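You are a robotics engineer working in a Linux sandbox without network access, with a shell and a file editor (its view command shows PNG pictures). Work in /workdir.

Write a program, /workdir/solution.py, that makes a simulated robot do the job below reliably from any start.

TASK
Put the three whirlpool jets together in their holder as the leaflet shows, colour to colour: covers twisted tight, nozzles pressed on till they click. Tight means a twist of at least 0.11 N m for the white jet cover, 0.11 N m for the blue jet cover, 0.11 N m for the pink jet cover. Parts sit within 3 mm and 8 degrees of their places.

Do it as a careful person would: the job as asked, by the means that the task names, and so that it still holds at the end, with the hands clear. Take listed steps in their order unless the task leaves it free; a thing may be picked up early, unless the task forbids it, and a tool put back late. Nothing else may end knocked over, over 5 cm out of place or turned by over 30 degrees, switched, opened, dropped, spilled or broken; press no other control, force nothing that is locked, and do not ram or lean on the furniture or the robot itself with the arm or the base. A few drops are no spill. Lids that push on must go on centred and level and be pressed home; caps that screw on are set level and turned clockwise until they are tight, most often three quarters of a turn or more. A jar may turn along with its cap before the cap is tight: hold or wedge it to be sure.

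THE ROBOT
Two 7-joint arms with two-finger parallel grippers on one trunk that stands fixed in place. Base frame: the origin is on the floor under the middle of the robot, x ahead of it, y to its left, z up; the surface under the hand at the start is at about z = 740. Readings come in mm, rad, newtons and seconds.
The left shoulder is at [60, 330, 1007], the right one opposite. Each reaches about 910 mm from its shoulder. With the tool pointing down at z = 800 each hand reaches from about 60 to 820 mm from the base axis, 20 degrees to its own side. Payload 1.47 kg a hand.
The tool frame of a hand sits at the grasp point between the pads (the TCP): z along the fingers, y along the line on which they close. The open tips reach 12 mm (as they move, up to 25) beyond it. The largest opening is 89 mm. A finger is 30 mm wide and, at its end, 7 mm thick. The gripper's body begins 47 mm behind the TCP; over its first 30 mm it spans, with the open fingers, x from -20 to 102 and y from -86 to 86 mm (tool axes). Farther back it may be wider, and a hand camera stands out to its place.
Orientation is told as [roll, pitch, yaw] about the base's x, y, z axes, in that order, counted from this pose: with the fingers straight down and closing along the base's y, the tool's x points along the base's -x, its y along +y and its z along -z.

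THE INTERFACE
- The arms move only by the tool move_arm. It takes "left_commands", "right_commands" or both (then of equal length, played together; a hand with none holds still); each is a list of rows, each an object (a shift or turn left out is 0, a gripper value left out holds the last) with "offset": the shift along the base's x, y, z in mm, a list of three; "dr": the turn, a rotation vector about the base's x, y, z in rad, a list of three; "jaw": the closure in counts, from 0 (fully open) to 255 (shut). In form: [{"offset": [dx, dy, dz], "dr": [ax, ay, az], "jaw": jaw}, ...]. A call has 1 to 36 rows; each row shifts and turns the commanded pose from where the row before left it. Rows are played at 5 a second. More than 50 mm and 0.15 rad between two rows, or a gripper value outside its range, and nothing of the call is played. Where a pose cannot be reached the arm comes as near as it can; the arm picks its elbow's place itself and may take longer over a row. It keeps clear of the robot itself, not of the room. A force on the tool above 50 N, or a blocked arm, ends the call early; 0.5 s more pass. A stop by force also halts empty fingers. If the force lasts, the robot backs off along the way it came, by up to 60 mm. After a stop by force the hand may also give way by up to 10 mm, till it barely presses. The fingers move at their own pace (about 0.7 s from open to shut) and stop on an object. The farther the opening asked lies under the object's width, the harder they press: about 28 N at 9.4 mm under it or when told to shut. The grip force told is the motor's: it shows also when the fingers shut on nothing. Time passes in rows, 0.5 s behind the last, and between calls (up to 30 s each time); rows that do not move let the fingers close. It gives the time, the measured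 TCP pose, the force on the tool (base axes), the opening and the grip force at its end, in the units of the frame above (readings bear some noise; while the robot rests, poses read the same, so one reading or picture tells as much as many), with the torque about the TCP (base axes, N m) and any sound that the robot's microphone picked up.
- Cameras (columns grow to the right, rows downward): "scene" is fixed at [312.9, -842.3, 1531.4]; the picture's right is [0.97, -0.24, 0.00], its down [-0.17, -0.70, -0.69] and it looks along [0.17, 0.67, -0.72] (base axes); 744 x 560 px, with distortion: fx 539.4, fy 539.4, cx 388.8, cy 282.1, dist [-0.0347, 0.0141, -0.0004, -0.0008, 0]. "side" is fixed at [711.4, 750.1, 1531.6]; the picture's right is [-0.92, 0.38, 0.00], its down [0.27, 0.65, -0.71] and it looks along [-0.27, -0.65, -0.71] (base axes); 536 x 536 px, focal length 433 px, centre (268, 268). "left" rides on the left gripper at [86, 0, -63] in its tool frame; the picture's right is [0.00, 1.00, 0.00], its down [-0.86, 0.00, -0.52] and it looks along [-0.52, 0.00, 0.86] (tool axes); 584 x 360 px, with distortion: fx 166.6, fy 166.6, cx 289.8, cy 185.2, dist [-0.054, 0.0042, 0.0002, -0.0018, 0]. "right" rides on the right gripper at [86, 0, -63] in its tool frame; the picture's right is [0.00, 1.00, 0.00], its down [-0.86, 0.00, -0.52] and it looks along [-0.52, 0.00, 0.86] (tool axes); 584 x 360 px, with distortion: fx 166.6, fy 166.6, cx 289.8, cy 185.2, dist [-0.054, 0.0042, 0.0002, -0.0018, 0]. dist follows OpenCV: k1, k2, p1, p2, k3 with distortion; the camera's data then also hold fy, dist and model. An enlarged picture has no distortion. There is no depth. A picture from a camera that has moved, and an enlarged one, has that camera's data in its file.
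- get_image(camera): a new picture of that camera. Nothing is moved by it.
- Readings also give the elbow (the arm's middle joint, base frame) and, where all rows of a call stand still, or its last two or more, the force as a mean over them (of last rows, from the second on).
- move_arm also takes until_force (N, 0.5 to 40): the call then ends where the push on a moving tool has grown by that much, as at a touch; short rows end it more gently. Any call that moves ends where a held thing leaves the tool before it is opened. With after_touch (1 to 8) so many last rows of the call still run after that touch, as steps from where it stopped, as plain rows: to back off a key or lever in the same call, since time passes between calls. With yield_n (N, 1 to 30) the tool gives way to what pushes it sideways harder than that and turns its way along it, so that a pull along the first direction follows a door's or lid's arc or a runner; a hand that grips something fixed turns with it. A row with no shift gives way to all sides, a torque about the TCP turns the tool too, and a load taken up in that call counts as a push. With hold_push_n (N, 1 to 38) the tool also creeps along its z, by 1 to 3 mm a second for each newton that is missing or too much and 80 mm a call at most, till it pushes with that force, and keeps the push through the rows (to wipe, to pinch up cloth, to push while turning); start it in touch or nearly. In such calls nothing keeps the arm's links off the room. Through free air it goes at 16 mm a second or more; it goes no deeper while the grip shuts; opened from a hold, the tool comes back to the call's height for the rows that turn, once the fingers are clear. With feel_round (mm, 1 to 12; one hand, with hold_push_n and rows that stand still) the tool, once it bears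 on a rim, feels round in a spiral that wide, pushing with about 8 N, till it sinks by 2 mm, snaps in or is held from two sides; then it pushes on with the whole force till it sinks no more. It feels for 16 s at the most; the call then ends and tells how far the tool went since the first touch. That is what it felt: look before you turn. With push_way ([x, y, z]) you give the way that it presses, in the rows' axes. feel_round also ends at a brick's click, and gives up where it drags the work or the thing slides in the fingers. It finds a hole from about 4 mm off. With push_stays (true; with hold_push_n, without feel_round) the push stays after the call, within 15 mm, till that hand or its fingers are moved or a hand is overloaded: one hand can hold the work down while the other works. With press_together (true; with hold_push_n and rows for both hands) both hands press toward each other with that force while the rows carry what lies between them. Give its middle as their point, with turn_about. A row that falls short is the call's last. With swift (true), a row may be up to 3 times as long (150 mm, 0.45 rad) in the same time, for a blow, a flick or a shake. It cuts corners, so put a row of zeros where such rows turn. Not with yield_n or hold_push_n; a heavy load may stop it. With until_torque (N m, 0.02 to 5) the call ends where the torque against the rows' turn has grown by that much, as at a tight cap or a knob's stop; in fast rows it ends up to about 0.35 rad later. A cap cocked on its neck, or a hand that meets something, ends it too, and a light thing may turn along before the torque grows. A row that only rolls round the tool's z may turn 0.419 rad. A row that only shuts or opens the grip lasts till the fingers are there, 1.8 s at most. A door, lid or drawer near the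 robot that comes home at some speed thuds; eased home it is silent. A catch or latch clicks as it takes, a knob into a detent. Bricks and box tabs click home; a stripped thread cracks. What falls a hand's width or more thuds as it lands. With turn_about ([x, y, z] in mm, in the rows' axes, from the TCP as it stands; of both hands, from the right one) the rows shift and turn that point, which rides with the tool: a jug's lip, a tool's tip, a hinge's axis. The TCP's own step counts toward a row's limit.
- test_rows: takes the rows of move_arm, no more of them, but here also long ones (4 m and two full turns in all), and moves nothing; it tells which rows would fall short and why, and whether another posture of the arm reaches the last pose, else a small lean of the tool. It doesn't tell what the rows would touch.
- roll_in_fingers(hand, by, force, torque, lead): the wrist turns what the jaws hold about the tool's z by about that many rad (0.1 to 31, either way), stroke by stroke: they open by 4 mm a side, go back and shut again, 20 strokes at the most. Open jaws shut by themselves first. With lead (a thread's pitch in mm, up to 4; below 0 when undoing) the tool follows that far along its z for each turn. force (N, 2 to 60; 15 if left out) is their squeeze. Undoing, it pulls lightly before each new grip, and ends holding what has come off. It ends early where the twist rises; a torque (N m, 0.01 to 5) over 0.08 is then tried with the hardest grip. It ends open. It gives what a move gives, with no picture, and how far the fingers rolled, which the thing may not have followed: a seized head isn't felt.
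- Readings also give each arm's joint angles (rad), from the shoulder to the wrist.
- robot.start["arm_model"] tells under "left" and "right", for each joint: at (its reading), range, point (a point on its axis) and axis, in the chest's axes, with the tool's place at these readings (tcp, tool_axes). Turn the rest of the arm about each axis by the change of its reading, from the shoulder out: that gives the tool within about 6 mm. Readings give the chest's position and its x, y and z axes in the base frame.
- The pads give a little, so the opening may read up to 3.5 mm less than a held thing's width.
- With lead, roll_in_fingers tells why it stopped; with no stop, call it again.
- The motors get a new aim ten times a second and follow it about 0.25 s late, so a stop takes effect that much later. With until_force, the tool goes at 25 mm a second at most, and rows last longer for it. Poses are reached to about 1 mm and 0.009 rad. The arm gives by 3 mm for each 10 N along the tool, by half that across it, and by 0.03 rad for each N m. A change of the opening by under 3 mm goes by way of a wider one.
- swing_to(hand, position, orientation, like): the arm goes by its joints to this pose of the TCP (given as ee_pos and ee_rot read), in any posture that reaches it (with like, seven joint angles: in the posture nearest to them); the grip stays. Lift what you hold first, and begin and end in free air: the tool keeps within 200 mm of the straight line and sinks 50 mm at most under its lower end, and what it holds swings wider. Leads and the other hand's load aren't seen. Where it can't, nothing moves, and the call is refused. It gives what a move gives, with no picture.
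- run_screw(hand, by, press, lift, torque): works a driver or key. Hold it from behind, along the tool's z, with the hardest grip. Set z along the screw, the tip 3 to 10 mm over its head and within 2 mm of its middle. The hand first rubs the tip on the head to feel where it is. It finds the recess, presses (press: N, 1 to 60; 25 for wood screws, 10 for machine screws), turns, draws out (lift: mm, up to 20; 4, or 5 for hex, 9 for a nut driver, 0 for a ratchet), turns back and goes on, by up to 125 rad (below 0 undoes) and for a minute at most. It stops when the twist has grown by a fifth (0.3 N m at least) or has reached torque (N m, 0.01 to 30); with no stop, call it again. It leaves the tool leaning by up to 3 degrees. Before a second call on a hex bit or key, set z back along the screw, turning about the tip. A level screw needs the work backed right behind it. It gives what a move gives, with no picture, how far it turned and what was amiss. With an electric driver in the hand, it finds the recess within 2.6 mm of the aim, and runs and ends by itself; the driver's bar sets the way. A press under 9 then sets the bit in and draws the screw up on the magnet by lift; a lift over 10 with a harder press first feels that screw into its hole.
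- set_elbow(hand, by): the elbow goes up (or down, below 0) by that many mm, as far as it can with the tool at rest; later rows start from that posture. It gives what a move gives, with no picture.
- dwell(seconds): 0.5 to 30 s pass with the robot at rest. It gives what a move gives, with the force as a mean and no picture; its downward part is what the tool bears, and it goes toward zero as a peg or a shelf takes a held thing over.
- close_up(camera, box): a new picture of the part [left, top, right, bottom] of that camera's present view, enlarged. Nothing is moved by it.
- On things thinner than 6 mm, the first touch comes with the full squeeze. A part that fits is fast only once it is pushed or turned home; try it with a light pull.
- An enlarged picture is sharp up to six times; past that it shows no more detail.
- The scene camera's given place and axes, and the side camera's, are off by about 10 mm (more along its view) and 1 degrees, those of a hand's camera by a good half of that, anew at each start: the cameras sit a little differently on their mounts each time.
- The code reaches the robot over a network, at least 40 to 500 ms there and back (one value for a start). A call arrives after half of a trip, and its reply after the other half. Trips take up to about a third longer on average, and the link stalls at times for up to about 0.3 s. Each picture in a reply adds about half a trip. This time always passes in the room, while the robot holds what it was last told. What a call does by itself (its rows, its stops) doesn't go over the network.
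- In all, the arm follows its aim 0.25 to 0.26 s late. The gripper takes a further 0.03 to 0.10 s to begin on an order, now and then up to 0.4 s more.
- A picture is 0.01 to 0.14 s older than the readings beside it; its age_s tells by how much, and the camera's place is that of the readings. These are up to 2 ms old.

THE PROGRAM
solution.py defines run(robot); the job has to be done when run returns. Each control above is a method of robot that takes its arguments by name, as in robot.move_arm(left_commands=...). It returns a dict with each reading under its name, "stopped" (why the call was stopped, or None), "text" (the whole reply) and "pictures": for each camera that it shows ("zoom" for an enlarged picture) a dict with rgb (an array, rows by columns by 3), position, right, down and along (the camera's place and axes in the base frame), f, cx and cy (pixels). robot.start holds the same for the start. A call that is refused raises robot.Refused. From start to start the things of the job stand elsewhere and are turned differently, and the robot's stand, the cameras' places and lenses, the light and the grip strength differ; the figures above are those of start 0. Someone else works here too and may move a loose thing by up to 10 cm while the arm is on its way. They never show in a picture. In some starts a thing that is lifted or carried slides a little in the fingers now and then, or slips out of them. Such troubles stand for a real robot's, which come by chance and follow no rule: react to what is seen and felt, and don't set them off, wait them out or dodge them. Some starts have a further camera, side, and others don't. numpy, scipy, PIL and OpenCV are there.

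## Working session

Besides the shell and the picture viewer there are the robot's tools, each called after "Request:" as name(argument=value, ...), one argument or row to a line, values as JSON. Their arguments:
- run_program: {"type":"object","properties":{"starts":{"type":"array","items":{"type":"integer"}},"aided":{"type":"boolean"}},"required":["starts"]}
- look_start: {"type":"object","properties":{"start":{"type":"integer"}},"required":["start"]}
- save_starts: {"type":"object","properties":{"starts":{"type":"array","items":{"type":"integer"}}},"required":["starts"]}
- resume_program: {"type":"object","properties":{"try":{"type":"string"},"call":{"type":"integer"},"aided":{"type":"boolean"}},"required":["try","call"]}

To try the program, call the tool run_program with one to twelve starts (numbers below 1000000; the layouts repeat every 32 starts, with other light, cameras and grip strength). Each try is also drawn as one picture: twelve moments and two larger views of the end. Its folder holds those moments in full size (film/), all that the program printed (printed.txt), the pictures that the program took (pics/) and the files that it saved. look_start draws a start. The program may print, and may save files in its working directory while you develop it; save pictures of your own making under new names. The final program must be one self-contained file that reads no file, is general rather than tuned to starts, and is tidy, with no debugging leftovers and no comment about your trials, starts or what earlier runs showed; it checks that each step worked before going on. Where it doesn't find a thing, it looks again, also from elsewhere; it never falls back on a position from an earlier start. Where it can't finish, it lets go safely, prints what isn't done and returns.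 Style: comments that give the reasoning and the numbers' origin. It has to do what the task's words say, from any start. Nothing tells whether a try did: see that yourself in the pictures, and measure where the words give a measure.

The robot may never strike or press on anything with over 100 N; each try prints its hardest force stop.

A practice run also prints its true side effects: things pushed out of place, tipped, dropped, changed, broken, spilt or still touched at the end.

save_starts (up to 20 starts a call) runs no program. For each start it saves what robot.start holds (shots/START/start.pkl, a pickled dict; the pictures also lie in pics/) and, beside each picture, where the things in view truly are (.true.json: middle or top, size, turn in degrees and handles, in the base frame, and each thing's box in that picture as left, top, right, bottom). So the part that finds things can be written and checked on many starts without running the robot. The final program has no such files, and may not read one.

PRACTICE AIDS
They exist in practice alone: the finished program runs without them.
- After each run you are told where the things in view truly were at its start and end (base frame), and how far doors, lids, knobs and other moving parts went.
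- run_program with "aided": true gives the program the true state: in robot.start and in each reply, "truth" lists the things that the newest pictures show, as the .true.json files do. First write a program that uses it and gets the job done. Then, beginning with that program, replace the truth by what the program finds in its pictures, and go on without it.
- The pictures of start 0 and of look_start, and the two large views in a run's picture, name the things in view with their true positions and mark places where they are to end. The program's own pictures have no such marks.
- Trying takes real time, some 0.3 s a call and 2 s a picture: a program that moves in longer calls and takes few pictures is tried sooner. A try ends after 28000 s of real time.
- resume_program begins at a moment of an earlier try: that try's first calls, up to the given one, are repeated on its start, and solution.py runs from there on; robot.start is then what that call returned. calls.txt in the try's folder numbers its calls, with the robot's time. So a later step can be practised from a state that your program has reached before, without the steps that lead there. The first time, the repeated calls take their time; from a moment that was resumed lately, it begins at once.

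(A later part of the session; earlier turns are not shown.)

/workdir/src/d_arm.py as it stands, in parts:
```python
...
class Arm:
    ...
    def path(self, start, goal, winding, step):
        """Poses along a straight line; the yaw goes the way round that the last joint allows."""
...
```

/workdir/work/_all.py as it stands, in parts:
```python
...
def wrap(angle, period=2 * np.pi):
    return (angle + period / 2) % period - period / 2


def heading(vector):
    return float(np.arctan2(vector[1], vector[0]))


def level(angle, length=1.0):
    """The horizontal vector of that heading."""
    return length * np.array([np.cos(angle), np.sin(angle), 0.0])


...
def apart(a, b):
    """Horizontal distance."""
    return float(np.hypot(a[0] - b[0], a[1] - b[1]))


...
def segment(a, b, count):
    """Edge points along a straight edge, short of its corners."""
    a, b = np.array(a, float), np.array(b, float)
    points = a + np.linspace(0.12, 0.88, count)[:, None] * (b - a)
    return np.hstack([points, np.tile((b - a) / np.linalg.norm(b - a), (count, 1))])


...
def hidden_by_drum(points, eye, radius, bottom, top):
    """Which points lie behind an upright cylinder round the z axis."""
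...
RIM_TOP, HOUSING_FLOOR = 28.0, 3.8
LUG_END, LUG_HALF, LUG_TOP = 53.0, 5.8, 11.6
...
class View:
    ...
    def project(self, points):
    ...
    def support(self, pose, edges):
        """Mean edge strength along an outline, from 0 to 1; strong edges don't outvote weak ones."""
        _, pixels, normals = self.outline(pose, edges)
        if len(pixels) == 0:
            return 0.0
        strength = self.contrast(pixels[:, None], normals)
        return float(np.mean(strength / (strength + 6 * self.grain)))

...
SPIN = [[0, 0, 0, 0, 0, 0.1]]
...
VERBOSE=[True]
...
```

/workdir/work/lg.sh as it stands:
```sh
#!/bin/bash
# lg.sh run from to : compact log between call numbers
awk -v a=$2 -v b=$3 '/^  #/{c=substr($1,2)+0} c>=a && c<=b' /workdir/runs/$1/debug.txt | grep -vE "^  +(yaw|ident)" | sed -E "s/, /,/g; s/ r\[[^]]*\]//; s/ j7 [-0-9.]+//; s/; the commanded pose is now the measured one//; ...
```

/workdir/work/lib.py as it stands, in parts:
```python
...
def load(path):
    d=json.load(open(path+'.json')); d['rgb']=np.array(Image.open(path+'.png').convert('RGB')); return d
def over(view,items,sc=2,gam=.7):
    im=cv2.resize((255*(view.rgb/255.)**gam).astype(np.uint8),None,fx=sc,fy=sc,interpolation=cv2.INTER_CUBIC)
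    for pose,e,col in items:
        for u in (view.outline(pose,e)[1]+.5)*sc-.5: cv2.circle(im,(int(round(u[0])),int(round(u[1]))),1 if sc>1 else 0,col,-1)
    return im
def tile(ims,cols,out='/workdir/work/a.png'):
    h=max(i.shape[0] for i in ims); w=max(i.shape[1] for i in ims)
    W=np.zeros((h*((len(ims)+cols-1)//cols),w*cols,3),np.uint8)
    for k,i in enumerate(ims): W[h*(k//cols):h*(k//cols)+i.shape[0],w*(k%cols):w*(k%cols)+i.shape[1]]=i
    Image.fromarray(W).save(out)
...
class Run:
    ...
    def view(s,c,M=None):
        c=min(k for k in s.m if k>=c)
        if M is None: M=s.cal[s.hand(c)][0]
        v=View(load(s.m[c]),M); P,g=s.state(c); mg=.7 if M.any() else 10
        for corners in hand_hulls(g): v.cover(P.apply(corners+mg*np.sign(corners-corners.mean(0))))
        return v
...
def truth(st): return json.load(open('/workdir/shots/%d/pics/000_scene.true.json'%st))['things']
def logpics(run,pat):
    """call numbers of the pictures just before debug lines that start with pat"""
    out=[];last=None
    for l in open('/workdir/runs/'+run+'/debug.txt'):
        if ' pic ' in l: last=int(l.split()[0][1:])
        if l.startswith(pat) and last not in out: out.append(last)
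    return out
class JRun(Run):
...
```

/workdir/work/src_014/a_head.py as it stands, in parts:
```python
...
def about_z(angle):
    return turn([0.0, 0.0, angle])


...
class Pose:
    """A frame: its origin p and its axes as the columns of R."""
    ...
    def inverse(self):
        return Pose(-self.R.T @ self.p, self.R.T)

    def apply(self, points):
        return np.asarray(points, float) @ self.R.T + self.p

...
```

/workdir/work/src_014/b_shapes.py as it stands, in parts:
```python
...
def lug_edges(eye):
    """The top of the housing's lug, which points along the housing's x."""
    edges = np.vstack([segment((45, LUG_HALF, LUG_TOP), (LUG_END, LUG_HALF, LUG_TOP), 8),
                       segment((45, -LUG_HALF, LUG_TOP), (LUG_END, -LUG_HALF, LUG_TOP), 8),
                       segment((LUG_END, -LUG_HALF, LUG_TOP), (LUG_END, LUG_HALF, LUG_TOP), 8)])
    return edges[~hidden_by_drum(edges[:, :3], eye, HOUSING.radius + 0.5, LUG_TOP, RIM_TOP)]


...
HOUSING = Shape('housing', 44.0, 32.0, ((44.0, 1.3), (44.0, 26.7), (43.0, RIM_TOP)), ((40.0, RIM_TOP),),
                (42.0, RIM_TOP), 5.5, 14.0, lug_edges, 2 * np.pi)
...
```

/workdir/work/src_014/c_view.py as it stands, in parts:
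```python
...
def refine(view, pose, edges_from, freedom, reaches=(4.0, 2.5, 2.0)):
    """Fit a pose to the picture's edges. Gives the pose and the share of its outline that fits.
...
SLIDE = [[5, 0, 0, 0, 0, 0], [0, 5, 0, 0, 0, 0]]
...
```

Request:
run_program(
  starts=[35,36,38,39,40,42,43,46,47,34],
)

```text
start 35: the program ran to its end; ended at 1212 s after 565 calls; force stops 0; side effects: none; picture: runs/016_start35/film.png
truly, at the start (base frame, mm): white jet housing middle [335.0, 388.0, 756.0], turned -174.0 degrees; ceramic bush middle [618.0, 282.0, 744.0], turned -27.0 degrees; impeller middle [431.0, 262.0, 752.0], turned 14.0 degrees; blue jet housing middle [394.0, 75.0, 756.0], turned 130.0 degrees; ceramic bush middle [403.0, -67.0, 744.0], turned -79.0 degrees; impeller middle [682.0, 9.0, 752.0], turned 82.0 degrees; pink jet housing middle [629.0, 431.0, 756.0], turned -128.0 degrees; ceramic bush middle [761.0, -127.0, 744.0], turned 10.0 degrees; impeller middle [755.0, 203.0, 752.0], turned -113.0 degrees; white jet cover middle [727.0, -409.0, 756.0], turned 1.0 degrees; white nozzle middle [646.0, -244.0, 749.0], turned -115.0 degrees; white nozzle middle [711.0, 127.0, 749.0], turned 165.0 degrees; blue jet cover middle [429.0, -487.0, 756.0], turned 120.0 degrees; blue nozzle middle [757.0, -296.0, 749.0], turned 13.0 degrees; blue nozzle middle [737.0, -75.0, 749.0], turned 22.0 degrees; pink jet cover middle [327.0, -164.0, 756.0], turned -130.0 degrees
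truly, at the end (base frame, mm): white jet housing middle [546.0, 125.0, 764.0], turned -90.0 degrees; ceramic bush middle [551.0, 124.0, 756.0], turned -47.0 degrees; impeller middle [551.0, 125.0, 772.0], turned -11.0 degrees; blue jet housing middle [546.0, 0.0, 764.0], turned -89.0 degrees; ceramic bush middle [551.0, -125.0, 756.0], turned -97.0 degrees; impeller middle [551.0, -125.0, 772.0], turned 102.0 degrees; pink jet housing middle [546.0, -126.0, 764.0], turned -90.0 degrees; ceramic bush middle [551.0, -1.0, 756.0], turned 32.0 degrees; impeller middle [551.0, -1.0, 772.0], turned -152.0 degrees; white jet cover middle [551.0, 125.0, 784.0], turned -90.0 degrees; white nozzle middle [551.0, 91.0, 789.0], turned -84.0 degrees; white nozzle middle [551.0, 159.0, 789.0], turned 60.0 degrees; blue jet cover middle [551.0, 0.0, 784.0], turned 90.0 degrees; blue nozzle middle [551.0, -34.0, 789.0], turned 29.0 degrees; blue nozzle middle [551.0, 34.0, 789.0], turned 39.0 degrees; pink jet cover middle [550.0, -126.0, 784.0], turned 91.0 degrees
The housing is no longer where it was; looking for it.

start 36: the program crashed; ended at 555 s after 362 calls; force stops 0; side effects: none; picture: runs/016_start36/film.png
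truly, at the start (base frame, mm): white jet housing middle [567.0, 473.0, 756.0], turned 107.0 degrees; ceramic bush middle [668.0, -68.0, 744.0], turned -179.0 degrees; impeller middle [446.0, 62.0, 752.0], turned -67.0 degrees; blue jet housing middle [443.0, 333.0, 756.0], turned 107.0 degrees; ceramic bush middle [443.0, 173.0, 744.0], turned 88.0 degrees; impeller middle [655.0, 57.0, 752.0], turned -155.0 degrees; pink jet housing middle [703.0, 356.0, 756.0], turned 13.0 degrees; ceramic bush middle [782.0, 238.0, 744.0], turned 67.0 degrees; impeller middle [691.0, 220.0, 752.0], turned -167.0 degrees; white jet cover middle [647.0, -392.0, 756.0], turned 78.0 degrees; white nozzle middle [748.0, -279.0, 749.0], turned -176.0 degrees; white nozzle middle [685.0, -131.0, 749.0], turned 16.0 degrees; blue jet cover middle [483.0, -466.0, 756.0], turned 157.0 degrees; blue nozzle middle [714.0, -71.0, 749.0], turned -171.0 degrees; blue nozzle middle [688.0, -241.0, 749.0], turned -82.0 degrees; pink jet cover middle [331.0, -240.0, 756.0], turned -4.0 degrees
truly, at the end (base frame, mm): white jet housing middle [546.0, 124.0, 764.0], turned -91.0 degrees; ceramic bush middle [550.0, -126.0, 756.0], turned -178.0 degrees; blue jet housing middle [546.0, -1.0, 764.0], turned -91.0 degrees; impeller middle [550.0, -126.0, 772.0], turned -175.0 degrees; pink jet housing middle [546.0, -126.0, 764.0], turned -91.0 degrees; ceramic bush middle [550.0, -1.0, 756.0], turned 47.0 degrees; impeller middle [551.0, -1.0, 772.0], turned 173.0 degrees; white jet cover middle [550.0, 124.0, 784.0], turned -91.0 degrees; white nozzle middle [748.0, -279.0, 749.0], turned -176.0 degrees; white nozzle middle [685.0, -131.0, 749.0], turned 16.0 degrees; blue jet cover middle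 [483.0, -466.0, 756.0], turned 157.0 degrees; blue nozzle middle [714.0, -71.0, 749.0], turned -171.0 degrees; blue nozzle middle [688.0, -241.0, 749.0], turned -82.0 degrees; pink jet cover middle [331.0, -240.0, 756.0], turned -4.0 degrees; pink nozzle middle [759.0, 27.0, 749.0], turned -49.0 degrees; pink nozzle middle [524.0, -230.0, 749.0], turned 66.0 degrees
Traceback (most recent call last):
  File "solution.py", line 1554, in run
    try: _run(robot)
         ~~~~^^^^^^^
  File "solution.py", line 1526, in run
    job.work()
    ~~~~~~~~^^
  File "solution.py", line 1517, in work
    self.fill(seat)
    ~~~~~~~~~^^^^^^
  File "solution.py", line 1504, in fill
    self.pick_up(seat)
    ~~~~~~~~~~~~^^^^^^
  File "solution.py", line 1270, in pick_up
    grasp = self.choose(seat)
  File "solution.py", line 1267, in choose
    raise GiveUp(f'no {seat.shape.name} for it was found within reach')
<run_path>.GiveUp: no cover for it was found within reach

start 38: the program ran to its end; ended at 936 s after 566 calls; force stops 0; side effects: none; picture: runs/016_start38/film.png
truly, at the start (base frame, mm): white jet housing middle [460.0, 505.0, 756.0], turned 156.0 degrees; ceramic bush middle [366.0, 60.0, 744.0], turned -34.0 degrees; impeller middle [541.0, 307.0, 752.0], turned 114.0 degrees; blue jet housing middle [342.0, 346.0, 756.0], turned -34.0 degrees; ceramic bush middle [665.0, -26.0, 744.0], turned -115.0 degrees; impeller middle [353.0, 128.0, 752.0], turned -56.0 degrees; pink jet housing middle [697.0, 432.0, 756.0], turned 31.0 degrees; ceramic bush middle [762.0, 58.0, 744.0], turned -110.0 degrees; impeller middle [656.0, 296.0, 752.0], turned -170.0 degrees; white jet cover middle [714.0, -302.0, 756.0], turned -70.0 degrees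; white nozzle middle [634.0, -195.0, 749.0], turned -52.0 degrees; white nozzle middle [579.0, -248.0, 749.0], turned -41.0 degrees; blue jet cover middle [427.0, -432.0, 756.0], turned 73.0 degrees; blue nozzle middle [691.0, 189.0, 749.0], turned -5.0 degrees; blue nozzle middle [430.0, -57.0, 749.0], turned 148.0 degrees; pink jet cover middle [432.0, -186.0, 756.0], turned -109.0 degrees
truly, at the end (base frame, mm): white jet housing middle [546.0, 174.0, 764.0], turned -90.0 degrees; ceramic bush middle [551.0, 174.0, 756.0], turned 7.0 degrees; impeller middle [551.0, 174.0, 772.0], turned 94.0 degrees; blue jet housing middle [546.0, 49.0, 764.0], turned -90.0 degrees; ceramic bush middle [550.0, -75.0, 756.0], turned -117.0 degrees; impeller middle [551.0, -75.0, 772.0], turned -56.0 degrees; pink jet housing middle [546.0, -75.0, 764.0], turned -90.0 degrees; ceramic bush middle [550.0, 50.0, 756.0], turned 150.0 degrees; impeller middle [551.0, 50.0, 772.0], turned 146.0 degrees; white jet cover middle [551.0, 174.0, 784.0], turned -89.0 degrees; white nozzle middle [550.0, 209.0, 789.0], turned 130.0 degrees; white nozzle middle [551.0, 140.0, 789.0], turned 5.0 degrees; blue jet cover middle [551.0, 49.0, 784.0], turned 90.0 degrees; blue nozzle middle [551.0, 15.0, 789.0], turned 40.0 degrees; blue nozzle middle [550.0, 83.0, 789.0], turned -151.0 degrees; pink jet cover middle [551.0, -75.0, 784.0], turned 90.0 degrees
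782 s: the left hand did not get through: stopped in row 23 (left hand): the held thing left the tool; the commanded pose is now the measured one.

start 39: the program crashed; ended at 505 s after 261 calls; force stops 0; side effects: none; picture: runs/016_start39/film.png
truly, at the start (base frame, mm): white jet housing middle [492.0, 421.0, 756.0], turned 71.0 degrees; ceramic bush middle [426.0, -54.0, 744.0], turned 107.0 degrees; impeller middle [741.0, 136.0, 752.0], turned 139.0 degrees; blue jet housing middle [375.0, 133.0, 756.0], turned 48.0 degrees; ceramic bush middle [660.0, -219.0, 744.0], turned 146.0 degrees; impeller middle [601.0, 144.0, 752.0], turned -106.0 degrees; pink jet housing middle [766.0, 294.0, 756.0], turned 46.0 degrees; ceramic bush middle [655.0, -35.0, 744.0], turned 121.0 degrees; impeller middle [716.0, 40.0, 752.0], turned 59.0 degrees; white jet cover middle [765.0, -404.0, 756.0], turned -175.0 degrees; white nozzle middle [405.0, -177.0, 749.0], turned -25.0 degrees; white nozzle middle [353.0, -173.0, 749.0], turned -149.0 degrees; blue jet cover middle [538.0, -535.0, 756.0], turned -44.0 degrees; blue nozzle middle [676.0, -382.0, 749.0], turned 99.0 degrees; blue nozzle middle [743.0, -211.0, 749.0], turned 128.0 degrees; pink jet cover middle [482.0, -395.0, 756.0], turned -4.0 degrees
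truly, at the end (base frame, mm): white jet housing middle [546.0, 25.0, 764.0], turned -90.0 degrees; ceramic bush middle [426.0, -54.0, 744.0], turned 107.0 degrees; impeller middle [741.0, 136.0, 752.0], turned 139.0 degrees; blue jet housing middle [375.0, 133.0, 756.0], turned 48.0 degrees; ceramic bush middle [660.0, -219.0, 744.0], turned 146.0 degrees; impeller middle [601.0, 144.0, 752.0], turned -106.0 degrees; pink jet housing middle [489.0, 174.0, 756.0], turned 57.0 degrees; ceramic bush middle [655.0, -35.0, 744.0], turned 121.0 degrees; impeller middle [716.0, 40.0, 752.0], turned 59.0 degrees; white jet cover middle [765.0, -404.0, 756.0], turned -175.0 degrees; white nozzle middle [405.0, -177.0, 749.0], turned -25.0 degrees; white nozzle middle [353.0, -173.0, 749.0], turned -149.0 degrees; blue jet cover middle [538.0, -535.0, 756.0], turned -44.0 degrees; blue nozzle middle [676.0, -382.0, 749.0], turned 99.0 degrees; blue nozzle middle [743.0, -211.0, 749.0], turned 128.0 degrees; pink jet cover middle [482.0, -395.0, 756.0], turned -4.0 degrees
108 s: the left hand did not get through: stopped in row 7 (left hand): the held thing left the tool; the commanded pose is now the measured one.
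133 s: the left hand did not get through: stopped in row 1 (left hand): the held thing left the tool; the commanded pose is now the measured one.
238 s: the housing could not be seen well enough.
273 s: the housing could not be seen well enough.
305 s: the housing could not be seen well enough.
338 s: the housing could not be seen well enough.
372 s: the housing could not be seen well enough.
406 s: the housing could not be seen well enough.
438 s: the housing could not be seen well enough.
472 s: the housing could not be seen well enough.
505 s: the housing could not be seen well enough.
Traceback (most recent call last):
  File "solution.py", line 1554, in run
    try: _run(robot)
         ~~~~^^^^^^^
  File "solution.py", line 1526, in run
    job.work()
    ~~~~~~~~^^
  File "solution.py", line 1517, in work
    self.fill(seat)
    ~~~~~~~~~^^^^^^
  File "solution.py", line 1512, in fill
    raise GiveUp('it failed again and again')
<run_path>.GiveUp: it failed again and again

start 40: the program crashed; ended at 543 s after 330 calls; force stops 0; side effects: jet bush is still touched; picture: runs/016_start40/film.png
truly, at the start (base frame, mm): white jet housing middle [398.0, 513.0, 756.0], turned 141.0 degrees; ceramic bush middle [346.0, 262.0, 744.0], turned -94.0 degrees; impeller middle [650.0, 89.0, 752.0], turned 173.0 degrees; blue jet housing middle [532.0, 374.0, 756.0], turned -71.0 degrees; ceramic bush middle [717.0, -27.0, 744.0], turned 56.0 degrees; impeller middle [652.0, 210.0, 752.0], turned -146.0 degrees; pink jet housing middle [697.0, 443.0, 756.0], turned 134.0 degrees; ceramic bush middle [702.0, -89.0, 744.0], turned 104.0 degrees; impeller middle [746.0, 129.0, 752.0], turned -150.0 degrees; white jet cover middle [602.0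, -390.0, 756.0], turned 2.0 degrees; white nozzle middle [802.0, -295.0, 749.0], turned 113.0 degrees; white nozzle middle [653.0, -248.0, 749.0], turned -31.0 degrees; blue jet cover middle [366.0, -424.0, 756.0], turned 97.0 degrees; blue nozzle middle [506.0, -206.0, 749.0], turned -176.0 degrees; blue nozzle middle [617.0, -307.0, 749.0], turned 113.0 degrees; pink jet cover middle [364.0, -108.0, 756.0], turned 60.0 degrees
truly, at the end (base frame, mm): white jet housing middle [546.0, 175.0, 764.0], turned -90.0 degrees; ceramic bush middle [550.0, 176.0, 756.0], turned -96.0 degrees; impeller middle [650.0, 89.0, 752.0], turned 173.0 degrees; blue jet housing middle [545.0, 50.0, 768.0], turned -91.0 degrees; ceramic bush middle [592.0, 34.0, 802.0], turned 47.0 degrees; impeller middle [652.0, 210.0, 752.0], turned -146.0 degrees; pink jet housing middle [546.0, -75.0, 764.0], turned -88.0 degrees; ceramic bush middle [550.0, -74.0, 756.0], turned 123.0 degrees; impeller middle [746.0, 129.0, 752.0], turned -150.0 degrees; white jet cover middle [602.0, -390.0, 756.0], turned 2.0 degrees; white nozzle middle [802.0, -295.0, 749.0], turned 113.0 degrees; white nozzle middle [653.0, -248.0, 749.0], turned -31.0 degrees; blue jet cover middle [366.0, -424.0, 756.0], turned 97.0 degrees; blue nozzle middle [506.0, -206.0, 749.0], turned -176.0 degrees; blue nozzle middle [617.0, -307.0, 749.0], turned 113.0 degrees; pink jet cover middle [364.0, -108.0, 756.0], turned 60.0 degrees
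The housing is not seen on its seat.
320 s: the housing is not in its place.
347 s: the housing is not in its place.
375 s: the housing is not in its place.
404 s: the housing is not in its place.
432 s: the housing is not in its place.
459 s: the housing is not in its place.
486 s: the housing is not in its place.
515 s: the housing is not in its place.
543 s: the housing is not in its place.
Traceback (most recent call last):
  File "solution.py", line 1554, in run
    try: _run(robot)
         ~~~~^^^^^^^
  File "solution.py", line 1526, in run
    job.work()
    ~~~~~~~~^^
  File "solution.py", line 1517, in work
    self.fill(seat)
    ~~~~~~~~~^^^^^^
  File "solution.py", line 1512, in fill
    raise GiveUp('it failed again and again')
<run_path>.GiveUp: it failed again and again

start 42: the program ran to its end; ended at 1064 s after 546 calls; force stops 0; side effects: none; picture: runs/016_start42/film.png
truly, at the start (base frame, mm): white jet housing middle [376.0, 357.0, 756.0], turned -66.0 degrees; ceramic bush middle [674.0, -115.0, 744.0], turned -161.0 degrees; impeller middle [782.0, 244.0, 752.0], turned 10.0 degrees; blue jet housing middle [502.0, 207.0, 756.0], turned 54.0 degrees; ceramic bush middle [759.0, -255.0, 744.0], turned -151.0 degrees; impeller middle [736.0, -28.0, 752.0], turned 97.0 degrees; pink jet housing middle [650.0, 269.0, 756.0], turned 14.0 degrees; ceramic bush middle [410.0, -9.0, 744.0], turned -72.0 degrees; impeller middle [722.0, 101.0, 752.0], turned -170.0 degrees; white jet cover middle [662.0, -369.0, 756.0], turned 38.0 degrees; white nozzle middle [448.0, -343.0, 749.0], turned 141.0 degrees; white nozzle middle [415.0, -88.0, 749.0], turned -4.0 degrees; blue jet cover middle [601.0, -570.0, 756.0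], turned 47.0 degrees; blue nozzle middle [421.0, -135.0, 749.0], turned 150.0 degrees; blue nozzle middle [437.0, -239.0, 749.0], turned -76.0 degrees; pink jet cover middle [333.0, -472.0, 756.0], turned 101.0 degrees
truly, at the end (base frame, mm): white jet housing middle [546.0, 24.0, 764.0], turned -89.0 degrees; ceramic bush middle [550.0, -225.0, 756.0], turned 179.0 degrees; impeller middle [550.0, -225.0, 772.0], turned -10.0 degrees; blue jet housing middle [546.0, -100.0, 764.0], turned -90.0 degrees; ceramic bush middle [550.0, -100.0, 756.0], turned -128.0 degrees; impeller middle [551.0, -101.0, 772.0], turned 79.0 degrees; pink jet housing middle [546.0, -225.0, 764.0], turned -90.0 degrees; ceramic bush middle [551.0, 24.0, 756.0], turned -57.0 degrees; impeller middle [551.0, 24.0, 772.0], turned -152.0 degrees; white jet cover middle [551.0, 24.0, 784.0], turned -91.0 degrees; white nozzle middle [550.0, -10.0, 789.0], turned 171.0 degrees; white nozzle middle [551.0, 59.0, 790.0], turned 43.0 degrees; blue jet cover middle [551.0, -100.0, 784.0], turned -89.0 degrees; blue nozzle middle [550.0, -66.0, 789.0], turned 151.0 degrees; blue nozzle middle [551.0, -134.0, 789.0], turned -151.0 degrees; pink jet cover middle [551.0, -225.0, 784.0], turned 90.0 degrees

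start 43: the program ran to its end; ended at 981 s after 555 calls; force stops 0; side effects: none; picture: runs/016_start43/film.png
truly, at the start (base frame, mm): white jet housing middle [458.0, 391.0, 756.0], turned -79.0 degrees; ceramic bush middle [446.0, -44.0, 744.0], turned 166.0 degrees; impeller middle [695.0, 187.0, 752.0], turned -155.0 degrees; blue jet housing middle [540.0, 242.0, 756.0], turned 69.0 degrees; ceramic bush middle [707.0, -36.0, 744.0], turned -102.0 degrees; impeller middle [747.0, 299.0, 752.0], turned 95.0 degrees; pink jet housing middle [628.0, 396.0, 756.0], turned -131.0 degrees; ceramic bush middle [331.0, 55.0, 744.0], turned -6.0 degrees; impeller middle [740.0, 92.0, 752.0], turned 150.0 degrees; white jet cover middle [623.0, -332.0, 756.0], turned -59.0 degrees; white nozzle middle [765.0, -105.0, 749.0], turned 139.0 degrees; white nozzle middle [649.0, -168.0, 749.0], turned -81.0 degrees; blue jet cover middle [592.0, -524.0, 756.0], turned -144.0 degrees; blue nozzle middle [414.0, -91.0, 749.0], turned 47.0 degrees; blue nozzle middle [370.0, -40.0, 749.0], turned -140.0 degrees; pink jet cover middle [374.0, -319.0, 756.0], turned 39.0 degrees
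truly, at the end (base frame, mm): white jet housing middle [546.0, 74.0, 764.0], turned -90.0 degrees; ceramic bush middle [551.0, -175.0, 756.0], turned 145.0 degrees; impeller middle [550.0, 74.0, 772.0], turned -179.0 degrees; blue jet housing middle [546.0, -50.0, 764.0], turned -90.0 degrees; ceramic bush middle [551.0, -50.0, 756.0], turned -120.0 degrees; impeller middle [551.0, -176.0, 772.0], turned 16.0 degrees; pink jet housing middle [546.0, -175.0, 764.0], turned -90.0 degrees; ceramic bush middle [551.0, 74.0, 756.0], turned 16.0 degrees; impeller middle [551.0, -51.0, 772.0], turned 171.0 degrees; white jet cover middle [551.0, 74.0, 784.0], turned 91.0 degrees; white nozzle middle [551.0, 40.0, 789.0], turned 153.0 degrees; white nozzle middle [550.0, 108.0, 789.0], turned 24.0 degrees; blue jet cover middle [551.0, -50.0, 784.0], turned 90.0 degrees; blue nozzle middle [550.0, -16.0, 789.0], turned 153.0 degrees; blue nozzle middle [551.0, -84.0, 789.0], turned -155.0 degrees; pink jet cover middle [551.0, -175.0, 784.0], turned -89.0 degrees

start 46: the program crashed; ended at 649 s after 383 calls; force stops 0; side effects: none; picture: runs/016_start46/film.png
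truly, at the start (base frame, mm): white jet housing middle [564.0, 462.0, 756.0], turned 79.0 degrees; ceramic bush middle [724.0, -92.0, 744.0], turned -86.0 degrees; impeller middle [690.0, 211.0, 752.0], turned 177.0 degrees; blue jet housing middle [483.0, 250.0, 756.0], turned 59.0 degrees; ceramic bush middle [771.0, -147.0, 744.0], turned -67.0 degrees; impeller middle [707.0, 130.0, 752.0], turned 152.0 degrees; pink jet housing middle [647.0, 321.0, 756.0], turned -54.0 degrees; ceramic bush middle [391.0, 14.0, 744.0], turned 103.0 degrees; impeller middle [770.0, 251.0, 752.0], turned -157.0 degrees; white jet cover middle [800.0, -373.0, 756.0], turned 130.0 degrees; white nozzle middle [702.0, -139.0, 749.0], turned 4.0 degrees; white nozzle middle [708.0, -249.0, 749.0], turned -177.0 degrees; blue jet cover middle [501.0, -511.0, 756.0], turned 89.0 degrees; blue nozzle middle [466.0, 37.0, 749.0], turned -14.0 degrees; blue nozzle middle [435.0, -69.0, 749.0], turned -22.0 degrees; pink jet cover middle [434.0, -288.0, 756.0], turned -93.0 degrees
truly, at the end (base frame, mm): white jet housing middle [596.0, 74.0, 764.0], turned -90.0 degrees; ceramic bush middle [601.0, -175.0, 756.0], turned -89.0 degrees; impeller middle [601.0, 74.0, 772.0], turned 169.0 degrees; blue jet housing middle [596.0, -50.0, 764.0], turned -90.0 degrees; ceramic bush middle [600.0, -49.0, 756.0], turned -88.0 degrees; impeller middle [681.0, 79.0, 757.0], turned 151.0 degrees; pink jet housing middle [596.0, -175.0, 764.0], turned -90.0 degrees; ceramic bush middle [601.0, 74.0, 756.0], turned 122.0 degrees; impeller middle [601.0, -174.0, 772.0], turned -178.0 degrees; white jet cover middle [800.0, -373.0, 756.0], turned 130.0 degrees; white nozzle middle [702.0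, -139.0, 749.0], turned 4.0 degrees; white nozzle middle [708.0, -249.0, 749.0], turned -177.0 degrees; blue jet cover middle [501.0, -511.0, 756.0], turned 89.0 degrees; blue nozzle middle [466.0, 37.0, 749.0], turned -14.0 degrees; blue nozzle middle [435.0, -69.0, 749.0], turned -22.0 degrees; pink jet cover middle [434.0, -288.0, 756.0], turned -93.0 degrees
430 s: the left hand did not get through: stopped in row 5 (left hand): the held thing left the tool; the commanded pose is now the measured one.
486 s: the left hand did not get through: stopped in row 8 (left hand): the held thing left the tool; the commanded pose is now the measured one.
Traceback (most recent call last):
  File "solution.py", line 1554, in run
    try: _run(robot)
         ~~~~^^^^^^^
  File "solution.py", line 1526, in run
    job.work()
    ~~~~~~~~^^
  File "solution.py", line 1517, in work
    self.fill(seat)
    ~~~~~~~~~^^^^^^
  File "solution.py", line 1504, in fill
    self.pick_up(seat)
    ~~~~~~~~~~~~^^^^^^
  File "solution.py", line 1270, in pick_up
    grasp = self.choose(seat)
  File "solution.py", line 1267, in choose
    raise GiveUp(f'no {seat.shape.name} for it was found within reach')
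<run_path>.GiveUp: no impeller for it was found within reach

start 47: the program ran to its end; ended at 948 s after 565 calls; force stops 0; side effects: none; picture: runs/016_start47/film.png
truly, at the start (base frame, mm): white jet housing middle [407.0, 547.0, 756.0], turned -146.0 degrees; ceramic bush middle [724.0, 2.0, 744.0], turned -101.0 degrees; impeller middle [761.0, 301.0, 752.0], turned 154.0 degrees; blue jet housing middle [432.0, 371.0, 756.0], turned -90.0 degrees; ceramic bush middle [652.0, -113.0, 744.0], turned 114.0 degrees; impeller middle [740.0, 91.0, 752.0], turned 80.0 degrees; pink jet housing middle [571.0, 491.0, 756.0], turned -66.0 degrees; ceramic bush middle [643.0, 154.0, 744.0], turned 28.0 degrees; impeller middle [726.0, 387.0, 752.0], turned 147.0 degrees; white jet cover middle [692.0, -238.0, 756.0], turned 91.0 degrees; white nozzle middle [664.0, -64.0, 749.0], turned 161.0 degrees; white nozzle middle [615.0, -199.0, 749.0], turned -179.0 degrees; blue jet cover middle [608.0, -377.0, 756.0], turned 107.0 degrees; blue nozzle middle [650.0, 279.0, 749.0], turned 128.0 degrees; blue nozzle middle [678.0, 47.0, 749.0], turned 69.0 degrees; pink jet cover middle [505.0, -175.0, 756.0], turned 83.0 degrees
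truly, at the end (base frame, mm): white jet housing middle [546.0, 225.0, 764.0], turned -90.0 degrees; ceramic bush middle [551.0, 100.0, 756.0], turned 3.0 degrees; impeller middle [551.0, -25.0, 772.0], turned 153.0 degrees; blue jet housing middle [546.0, 100.0, 764.0], turned -89.0 degrees; ceramic bush middle [551.0, -25.0, 756.0], turned 135.0 degrees; impeller middle [551.0, 100.0, 772.0], turned 99.0 degrees; pink jet housing middle [546.0, -25.0, 764.0], turned -89.0 degrees; ceramic bush middle [551.0, 224.0, 756.0], turned 51.0 degrees; impeller middle [551.0, 224.0, 772.0], turned 126.0 degrees; white jet cover middle [551.0, 225.0, 784.0], turned 90.0 degrees; white nozzle middle [551.0, 191.0, 789.0], turned -138.0 degrees; white nozzle middle [550.0, 259.0, 789.0], turned 92.0 degrees; blue jet cover middle [551.0, 100.0, 784.0], turned 92.0 degrees; blue nozzle middle [550.0, 134.0, 789.0], turned -126.0 degrees; blue nozzle middle [552.0, 66.0, 789.0], turned -81.0 degrees; pink jet cover middle [551.0, -25.0, 784.0], turned -90.0 degrees

start 34: the program ran to its end; ended at 1027 s after 597 calls; force stops 0; side effects: none; picture: runs/016_start34/film.png
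truly, at the start (base frame, mm): white jet housing middle [693.0, 377.0, 756.0], turned 51.0 degrees; ceramic bush middle [478.0, -15.0, 744.0], turned 96.0 degrees; impeller middle [862.0, 238.0, 752.0], turned -12.0 degrees; blue jet housing middle [470.0, 241.0, 756.0], turned -135.0 degrees; ceramic bush middle [567.0, 213.0, 744.0], turned -142.0 degrees; impeller middle [792.0, -152.0, 752.0], turned -14.0 degrees; pink jet housing middle [711.0, 190.0, 756.0], turned 179.0 degrees; ceramic bush middle [720.0, -97.0, 744.0], turned -78.0 degrees; impeller middle [732.0, -6.0, 752.0], turned 126.0 degrees; white jet cover middle [775.0, -394.0, 756.0], turned -44.0 degrees; white nozzle middle [763.0, -90.0, 749.0], turned 129.0 degrees; white nozzle middle [725.0, -176.0, 749.0], turned -24.0 degrees; blue jet cover middle [505.0, -533.0, 756.0], turned 27.0 degrees; blue nozzle middle [682.0, -168.0, 749.0], turned 25.0 degrees; blue nozzle middle [772.0, -278.0, 749.0], turned 53.0 degrees; pink jet cover middle [432.0, -204.0, 756.0], turned -103.0 degrees
truly, at the end (base frame, mm): white jet housing middle [596.0, 74.0, 764.0], turned -90.0 degrees; ceramic bush middle [600.0, -175.0, 756.0], turned 63.0 degrees; impeller middle [600.0, -50.0, 772.0], turned -49.0 degrees; blue jet housing middle [596.0, -50.0, 764.0], turned -90.0 degrees; ceramic bush middle [600.0, 74.0, 756.0], turned -164.0 degrees; impeller middle [601.0, -175.0, 772.0], turned -34.0 degrees; pink jet housing middle [596.0, -175.0, 764.0], turned -89.0 degrees; ceramic bush middle [601.0, -49.0, 756.0], turned -115.0 degrees; impeller middle [600.0, 74.0, 772.0], turned 125.0 degrees; white jet cover middle [600.0, 74.0, 784.0], turned 91.0 degrees; white nozzle middle [601.0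, 40.0, 789.0], turned 174.0 degrees; white nozzle middle [600.0, 108.0, 789.0], turned 128.0 degrees; blue jet cover middle [600.0, -50.0, 784.0], turned -90.0 degrees; blue nozzle middle [601.0, -16.0, 789.0], turned 115.0 degrees; blue nozzle middle [600.0, -84.0, 789.0], turned 69.0 degrees; pink jet cover middle [600.0, -175.0, 784.0], turned 91.0 degrees
258 s: the bush is not in the fingers as it should be (gap 0.1 mm).
```

```bash
cd /workdir
echo 36; grep -E "^(FOUND cover|FOUND nozzle)" runs/016_start36/debug.txt | cut -c1-80; echo 39; grep -E "^(=====|GRASP|REST|SET|TROUBLE|SEE|HELD|FOUND housing)" runs/016_start39/debug.txt | sed -E 's/, /,/g' | cut -c1-150 | head -36; echo 40; n=$(grep "===== housing 1" runs/016_start40/debug.txt | awk '{print $5}'); bash work/lg.sh 016_start40 $((n+8)) $((n+28)) 200
```

```text
36
FOUND nozzle 0 [760.11, 26.88, 740.02] 0.0 0.0
FOUND nozzle 1 [715.76, -71.23, 740.02] 0.0 0.0
FOUND nozzle 2 [686.6, -130.73, 740.02] 0.0 0.0
FOUND cover 1 [484.01, -465.0, 738.69] 157.191 0.0
FOUND nozzle 0 [523.67, -229.2, 738.69] 0.0 0.0
FOUND nozzle 1 [687.22, -239.1, 738.69] 0.0 0.0
FOUND cover 2 [645.19, -390.75, 738.69] 78.346 0.0
FOUND nozzle 2 [746.58, -278.73, 738.69] 0.0 0.0
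FOUND cover 0 [330.95, -239.77, 738.69] 176.496 0.0
39
FOUND housing 1 [371.51,136.21,740.45] -42.27 0.0
FOUND housing 2 [487.94,422.11,740.45] -20.696 0.0
FOUND housing 0 [762.08,297.19,740.45] 0.653 0.0
===== housing 2 0 63
GRASP left housing [487.94,422.11,740.45] yaw/tip -3.765 [0.0,-0.0,0.0] wound 2.307 stretch 362.224 cost 2.638
SEE housing 0.94 moved [-0.68,-0.24,0.0] yaw 0.673
HELD [-0.02,0.78,38.85] gap 5.6
TROUBLE the left hand did not get through: stopped in row 7 (left hand): the held thing left the tool; the commanded pose is now the measured one
FOUND housing 2 [496.03,398.08,740.45] -29.871 0.0
GRASP left housing [496.03,398.08,740.45] yaw/tip -3.925 [0.0,-0.0,0.0] wound 2.204 stretch 365.808 cost 2.152
SEE housing 0.947 moved [0.02,-0.49,0.0] yaw 0.573
HELD [0.91,0.56,38.95] gap 5.5
TROUBLE the left hand did not get through: stopped in row 1 (left hand): the held thing left the tool; the commanded pose is now the measured one
FOUND housing 2 [496.94,397.8,740.45] -30.651 0.0
GRASP left housing [496.94,397.8,740.45] yaw/tip -3.938 [0.0,-0.0,0.0] wound 2.191 stretch 366.663 cost 2.138
SEE housing 0.96 moved [0.32,-0.28,0.0] yaw 0.323
HELD [0.33,0.3,38.74] gap 5.8
SEE housing 0.893 moved [0.67,-0.31,0.0] yaw 0.107
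===== housing 0 0 116
GRASP left housing [762.08,297.19,740.45] yaw/tip 0.273 [0.05,-0.19,0.0] wound 0.318 stretch 585.46 cost 13.229
SEE housing 0.98 moved [-0.29,0.01,0.0] yaw 13.235
HELD [11.37,-0.27,40.2] gap 6.0
REST [484.0,176.0,740.45]
SET [484.59,175.59,740.16]
FOUND housing 0 [484.59,175.59,740.45] 24.935 0.0
GRASP right housing [484.59,175.59,740.45] yaw/tip -1.921 [0.0,-0.0,0.0] wound 2.793 stretch 584.402 cost 3.439
SEE housing 0.913 moved [1.31,0.67,0.0] yaw -134.566
GRASP right housing [485.9,176.26,739.37] yaw/tip -4.27 [0.0,-0.0,0.0] wound 5.141 stretch 585.718 cost 2.225
SEE housing 0.94 moved [0.45,-0.13,0.0] yaw 76.368
GRASP right housing [486.35,176.12,739.37] yaw/tip -2.937 [0.0,-0.0,0.0] wound 3.807 stretch 585.906 cost 2.39
SEE housing 0.913 moved [-0.24,0.12,0.0] yaw -135.574
GRASP right housing [486.11,176.25,739.37] yaw/tip -0.591 [0.0,-0.0,0.0] wound 1.462 stretch 585.847 cost 2.292
SEE housing 1.0 moved [-0.21,-0.52,0.0] yaw 134.808
GRASP right housing [485.9,175.73,739.37] yaw/tip -2.95 [0.0,-0.0,0.0] wound 3.821 stretch 585.311 cost 2.671
SEE housing 0.927 moved [0.11,0.57,0.0] yaw -135.112
TROUBLE the housing could not be seen well enough
40
  #130 t193 l n5  p[535.9,375.1,829.6] F[0.3,-0.5,-1.1] M0.0 gap 5.6/27 
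  #131 t197 l n14  p[599.0,101.4,834.9] F[0.57,-0.32,-0.64] M0.02 gap 5.6/27 
  #132 pic close_up
RING 0.823 [0.14,0.44,0.0] -0.006
  #133 t200 l n12  p[549.8,51.0,805.7] F[0.0,0.7,-0.5] M-0.01 gap 5.6/27 
  #134 pic close_up
LOAD housing 0.908 [-0.31,-0.37,0.01] [0.0,-0.0,-0.0]
  #135 t202 l n6  p[549.2,50.4,798.8] F[0.2,0.0,-0.5] M0.01 gap 5.6/27 
  #136 t203 l n3  p[549.4,49.1,798.9] F[0.1,-0.9,-0.4] M-0.02 gap 5.6/27 
LINED [-0.13,-0.23,10.79]
  #137 t206 l n11 {'until_force': 8.0} p[549.6,50.1,792.5] F[-0.2,0.3,0.9] M-0.02 gap 5.6/27 stopped in row 10 (left hand): the force on the tool changed by as much as was asked; the commanded pose no
SUNK [-0.04,0.77,4.39]
  #138 pic close_up
LOAD housing 0.55 [1.99,-0.26,0.0] [-0.0,0.0,0.07]
FREE housing 0.631 [4.07,0.06,2.1] [-0.0,0.15,0.04]
  #139 t208 l n1  p[549.4,50.0,792.5] F[0.01,0.13,0.17] M-0.04 gap 16.0/0 
  #140 t210 l n7  p[549.9,49.6,825.3] F[-0.4,0.4,-0.6] M0.01 gap 16.0/0 
  #141 t211 l n4  p[550.2,49.4,840.1] F[-1.0,0.2,0.0] M0.01 gap 88.8/0 
  #142 pic close_up
SEE housing 0.453 moved [0.6,-0.19,0.0] yaw 0.0
===== bush 2 0 142
GRASP left bush [346.52,261.18,740.83] yaw/tip 1.309 [0.0,-0.0,0.0] wound 1.545 stretch 218.722 cost 0.604
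  #143 t214 l n10  p[347.8,261.2,808.9] F[-0.34,0.08,-0.27] M0.0 gap 88.8/0 
  #144 pic close_up
SEE bush 0.905 moved [-0.62,-0.75,0.0] yaw 0.0
  #145 t216 l n3  p[346.2,261.1,809.1] F[-0.8,0.3,0.4] M-0.03 gap 29.8/0 
  #146 t219 l n9 {'until_force': 8.0} p[344.6,261.5,775.7] F[-0.2,0.8,0.6] M-0.01 gap 29.8/0 
  #147 t220 l n3  p[345.4,260.3,776.1] F[-1.0,-0.2,0.8] M0.0 gap 29.8/0 
  #148 t222 l n7 {'until_force': 8.0} p[345.5,260.3,767.6] F[-0.2,0.0,0.9] M-0.01 gap 29.8/0 
  #149 t223 l n1  p[345.4,260.4,767.6] F[0.03,0.0,0.01] M-0.01 gap 14.9/27 
HELD [-0.24,-0.33,26.77] gap 14.9
  #150 t224 l n4  p[346.6,259.1,777.2] F[-0.1,-0.4,-0.7] M0.01 gap 14.9/27 
```

```bash
cd /workdir; grep -B2 "^SEE housing" runs/016_start39/debug.txt | grep -E "pic|yaw h" | sed -n 9,22p | tr '\n' ' '; python3 - <<'E'
import sys; sys.path.insert(0,'/workdir/work')
from lib import *
R=JRun('016_start39'); cs=logpics('016_start39','SEE housing')[4:10]
ims=[]
for c in cs:
    v=R.view(c); p=Pose(np.array([486.,176,739.4]),about_z(np.radians(-33)))
    if c==cs[0]: p=Pose(np.array([761.8,297.2,740.45]),about_z(np.radians(-44)))
    p,_=refine(v,p,HOUSING.round_edges,SLIDE)
    ims.append(over(v,[(p,lug_edges(p.inverse().apply(v.camera.p)),(0,255,0))],1))
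tile(ims,3)
E
```

```text
  #118 pic close_up    yaw housing 0.353   #132 pic close_up    yaw housing 0.43   #134 pic close_up    yaw housing 0.78   #136 pic close_up    yaw housing 0.695   #141 pic close_up    yaw housing 0.244   #143 pic close_up    yaw housing 0.704   #151 pic close_up    yaw housing 0.306 
```

View /workdir/work/a.png

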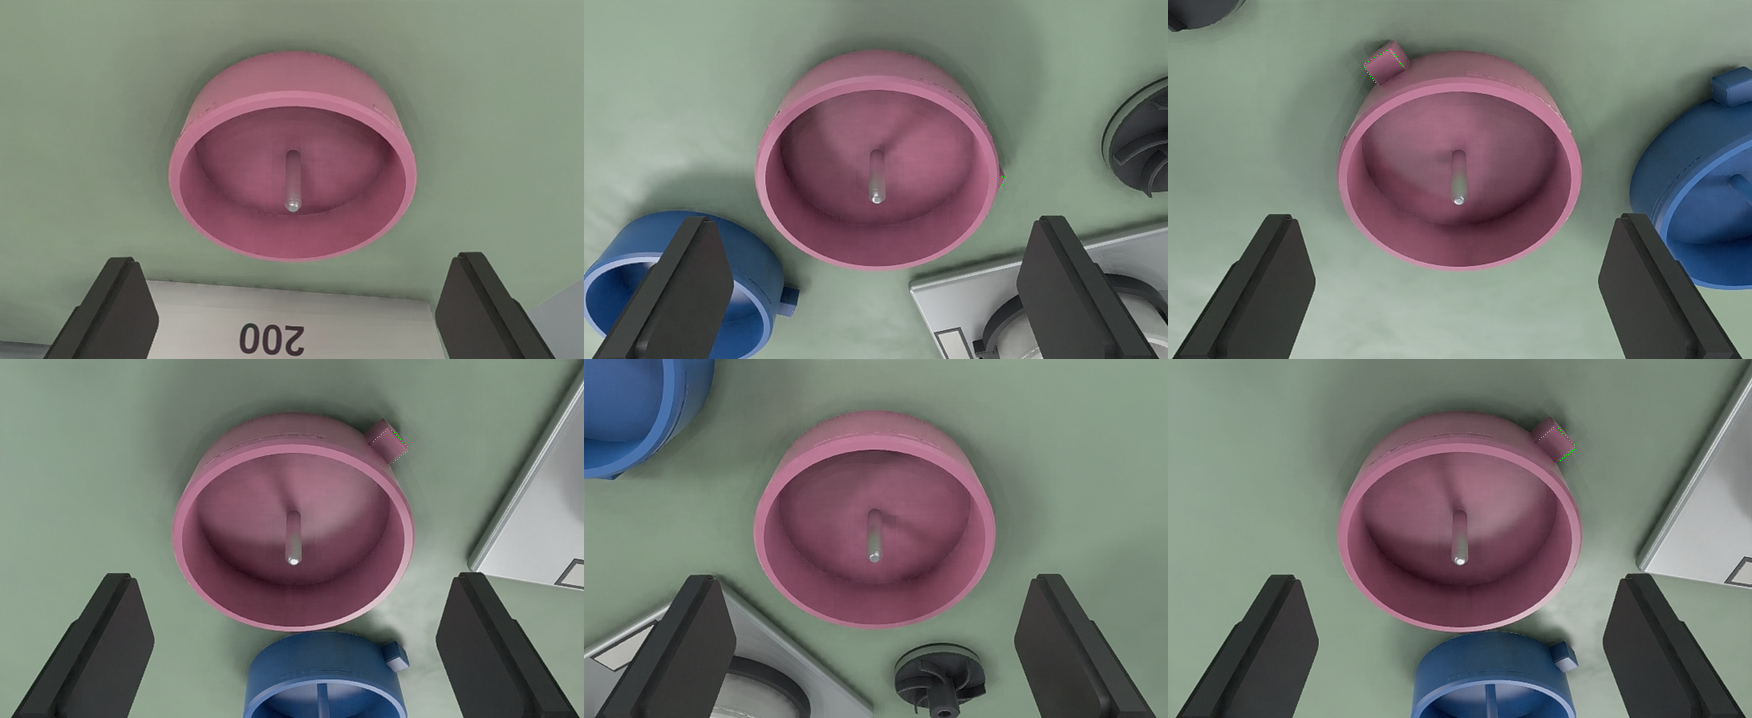

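```bash
cd /workdir; cat > work/t16.py <<'E'
import sys; sys.path.insert(0,'/workdir/work')
from lib import *
import _all; _all.VERBOSE[0]=False
import re
data=[]
for run in sorted(glob.glob('/workdir/runs/01[46]_start*')):
    run=os.path.basename(run); R=JRun(run); st=int(run.split('start')[1])%32
    H=[(np.array(t['centre']),np.radians(t['yaw']-90)) for t in truth(st) if 'housing' in t['name']]
    last=None; guess=None
    for l in open(R.dir+'/debug.txt'):
        if ' pic ' in l: last=int(l.split()[0][1:])
        g=None
        if l.startswith('FOUND housing'): g=np.array(eval(l[l.index('['):l.index(']')+1])); kind='scan'
        if l.startswith('GRASP'): guess=np.array(eval(l[l.index('['):l.index(']')+1])) if 'housing' in l else None
        if l.startswith('HELD'): guess=None
        if l.startswith('SEE housing') and guess is not None and float(l.split()[2])>.6: g=guess+np.array(eval(l[l.index('['):l.index(']')+1])); kind='hover'
        if g is None: continue
        for c,yaw in H:
            if apart(c-level(yaw,4.5),g)<3:
                v=R.view(last); p,s=refine(v,Pose(g,about_z(yaw)),HOUSING.round_edges,SLIDE)
                if s>.6: data.append((run,last,kind,p.p,yaw))
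pickle.dump(data,open('/workdir/work/lugs.pkl','wb')); print(len(data))
E
python3 work/t16.py; cat > work/t17.py <<'E'
import sys; sys.path.insert(0,'/workdir/work')
from lib import *
data=pickle.load(open('/workdir/work/lugs.pkl','rb')); RR={}
LUG_FOOT=3.8
def box_edges(eye,crease):
    front,left,right=eye[0]>LUG_END,eye[1]>LUG_HALF,eye[1]<-LUG_HALF
    E=[]
    def add(a,b,fa,fb,n):
        if fa!=fb or (crease and fa): E.append(segment(a,b,n))
    add((LUG_END,-LUG_HALF,LUG_TOP),(LUG_END,LUG_HALF,LUG_TOP),True,front,8)
    add((LUG_END,-LUG_HALF,LUG_FOOT),(LUG_END,LUG_HALF,LUG_FOOT),False,front,8)
    for y,side in((LUG_HALF,left),(-LUG_HALF,right)):
        add((45,y,LUG_TOP),(LUG_END,y,LUG_TOP),True,side,8)
        add((45,y,LUG_FOOT),(LUG_END,y,LUG_FOOT),False,side,6)
        add((LUG_END,y,LUG_FOOT),(LUG_END,y,LUG_TOP),front,side,6)
    E=np.vstack(E)
    return E[~hidden_by_drum(E[:,:3],eye,44.5,LUG_TOP,RIM_TOP)]
models={'old':lug_edges,'sil':lambda e:box_edges(e,False),'all':lambda e:box_edges(e,True)}
res={k:[] for k in models}; ims=[]
for run,c,kind,p,yaw in data:
    if run not in RR: RR[run]=JRun(run)
    v=RR[run].view(c); A=np.arange(0,2*np.pi,.025); off=abs(wrap(yaw-heading(v.camera.p-p)))
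    for k,f in models.items():
        S=[]
        for a in A:
            t=Pose(p,about_z(a)); m=f(t.inverse().apply(v.camera.p)); S.append(v.support(t,m) if len(m)>=12 else 0)
        S=np.array(S); near=np.abs(wrap(A-yaw))<.07; far=np.abs(wrap(A-yaw))>.4
        res[k].append((off,S[near].max(),S[far].max()))
    if len(ims)<12 and kind=='hover' and off<1.3:
        t=Pose(p,about_z(yaw)); t,_=refine(v,t,HOUSING.edges,SLIDE+SPIN); u=v.project(t.apply([49,0,8]))*3; im=over(v,[(t,box_edges(t.inverse().apply(v.camera.p),True),(0,255,0))],3)
        im=cv2.getRectSubPix(im,(220,200),tuple(map(float,u))); ims.append(im)
tile(ims,6)
for k,r in res.items():
    r=np.array(r); vis=r[:,0]<1.1
    print(k,vis.sum(),'true',np.round(np.sort(r[vis,1])[:8],2),'false',np.round(np.sort(r[:,2])[-8:],2))
E
python3 work/t17.py
```

```text
111
old 59 true [0.69 0.7  0.7  0.73 0.73 0.75 0.77 0.77] false [0.61 0.61 0.61 0.62 0.64 0.64 0.66 0.69]
sil 59 true [0.7  0.7  0.72 0.72 0.73 0.74 0.75 0.76] false [0.56 0.56 0.58 0.59 0.6  0.62 0.68 0.68]
all 59 true [0.69 0.7  0.72 0.74 0.74 0.75 0.75 0.76] false [0.55 0.56 0.56 0.57 0.62 0.62 0.63 0.64]
```

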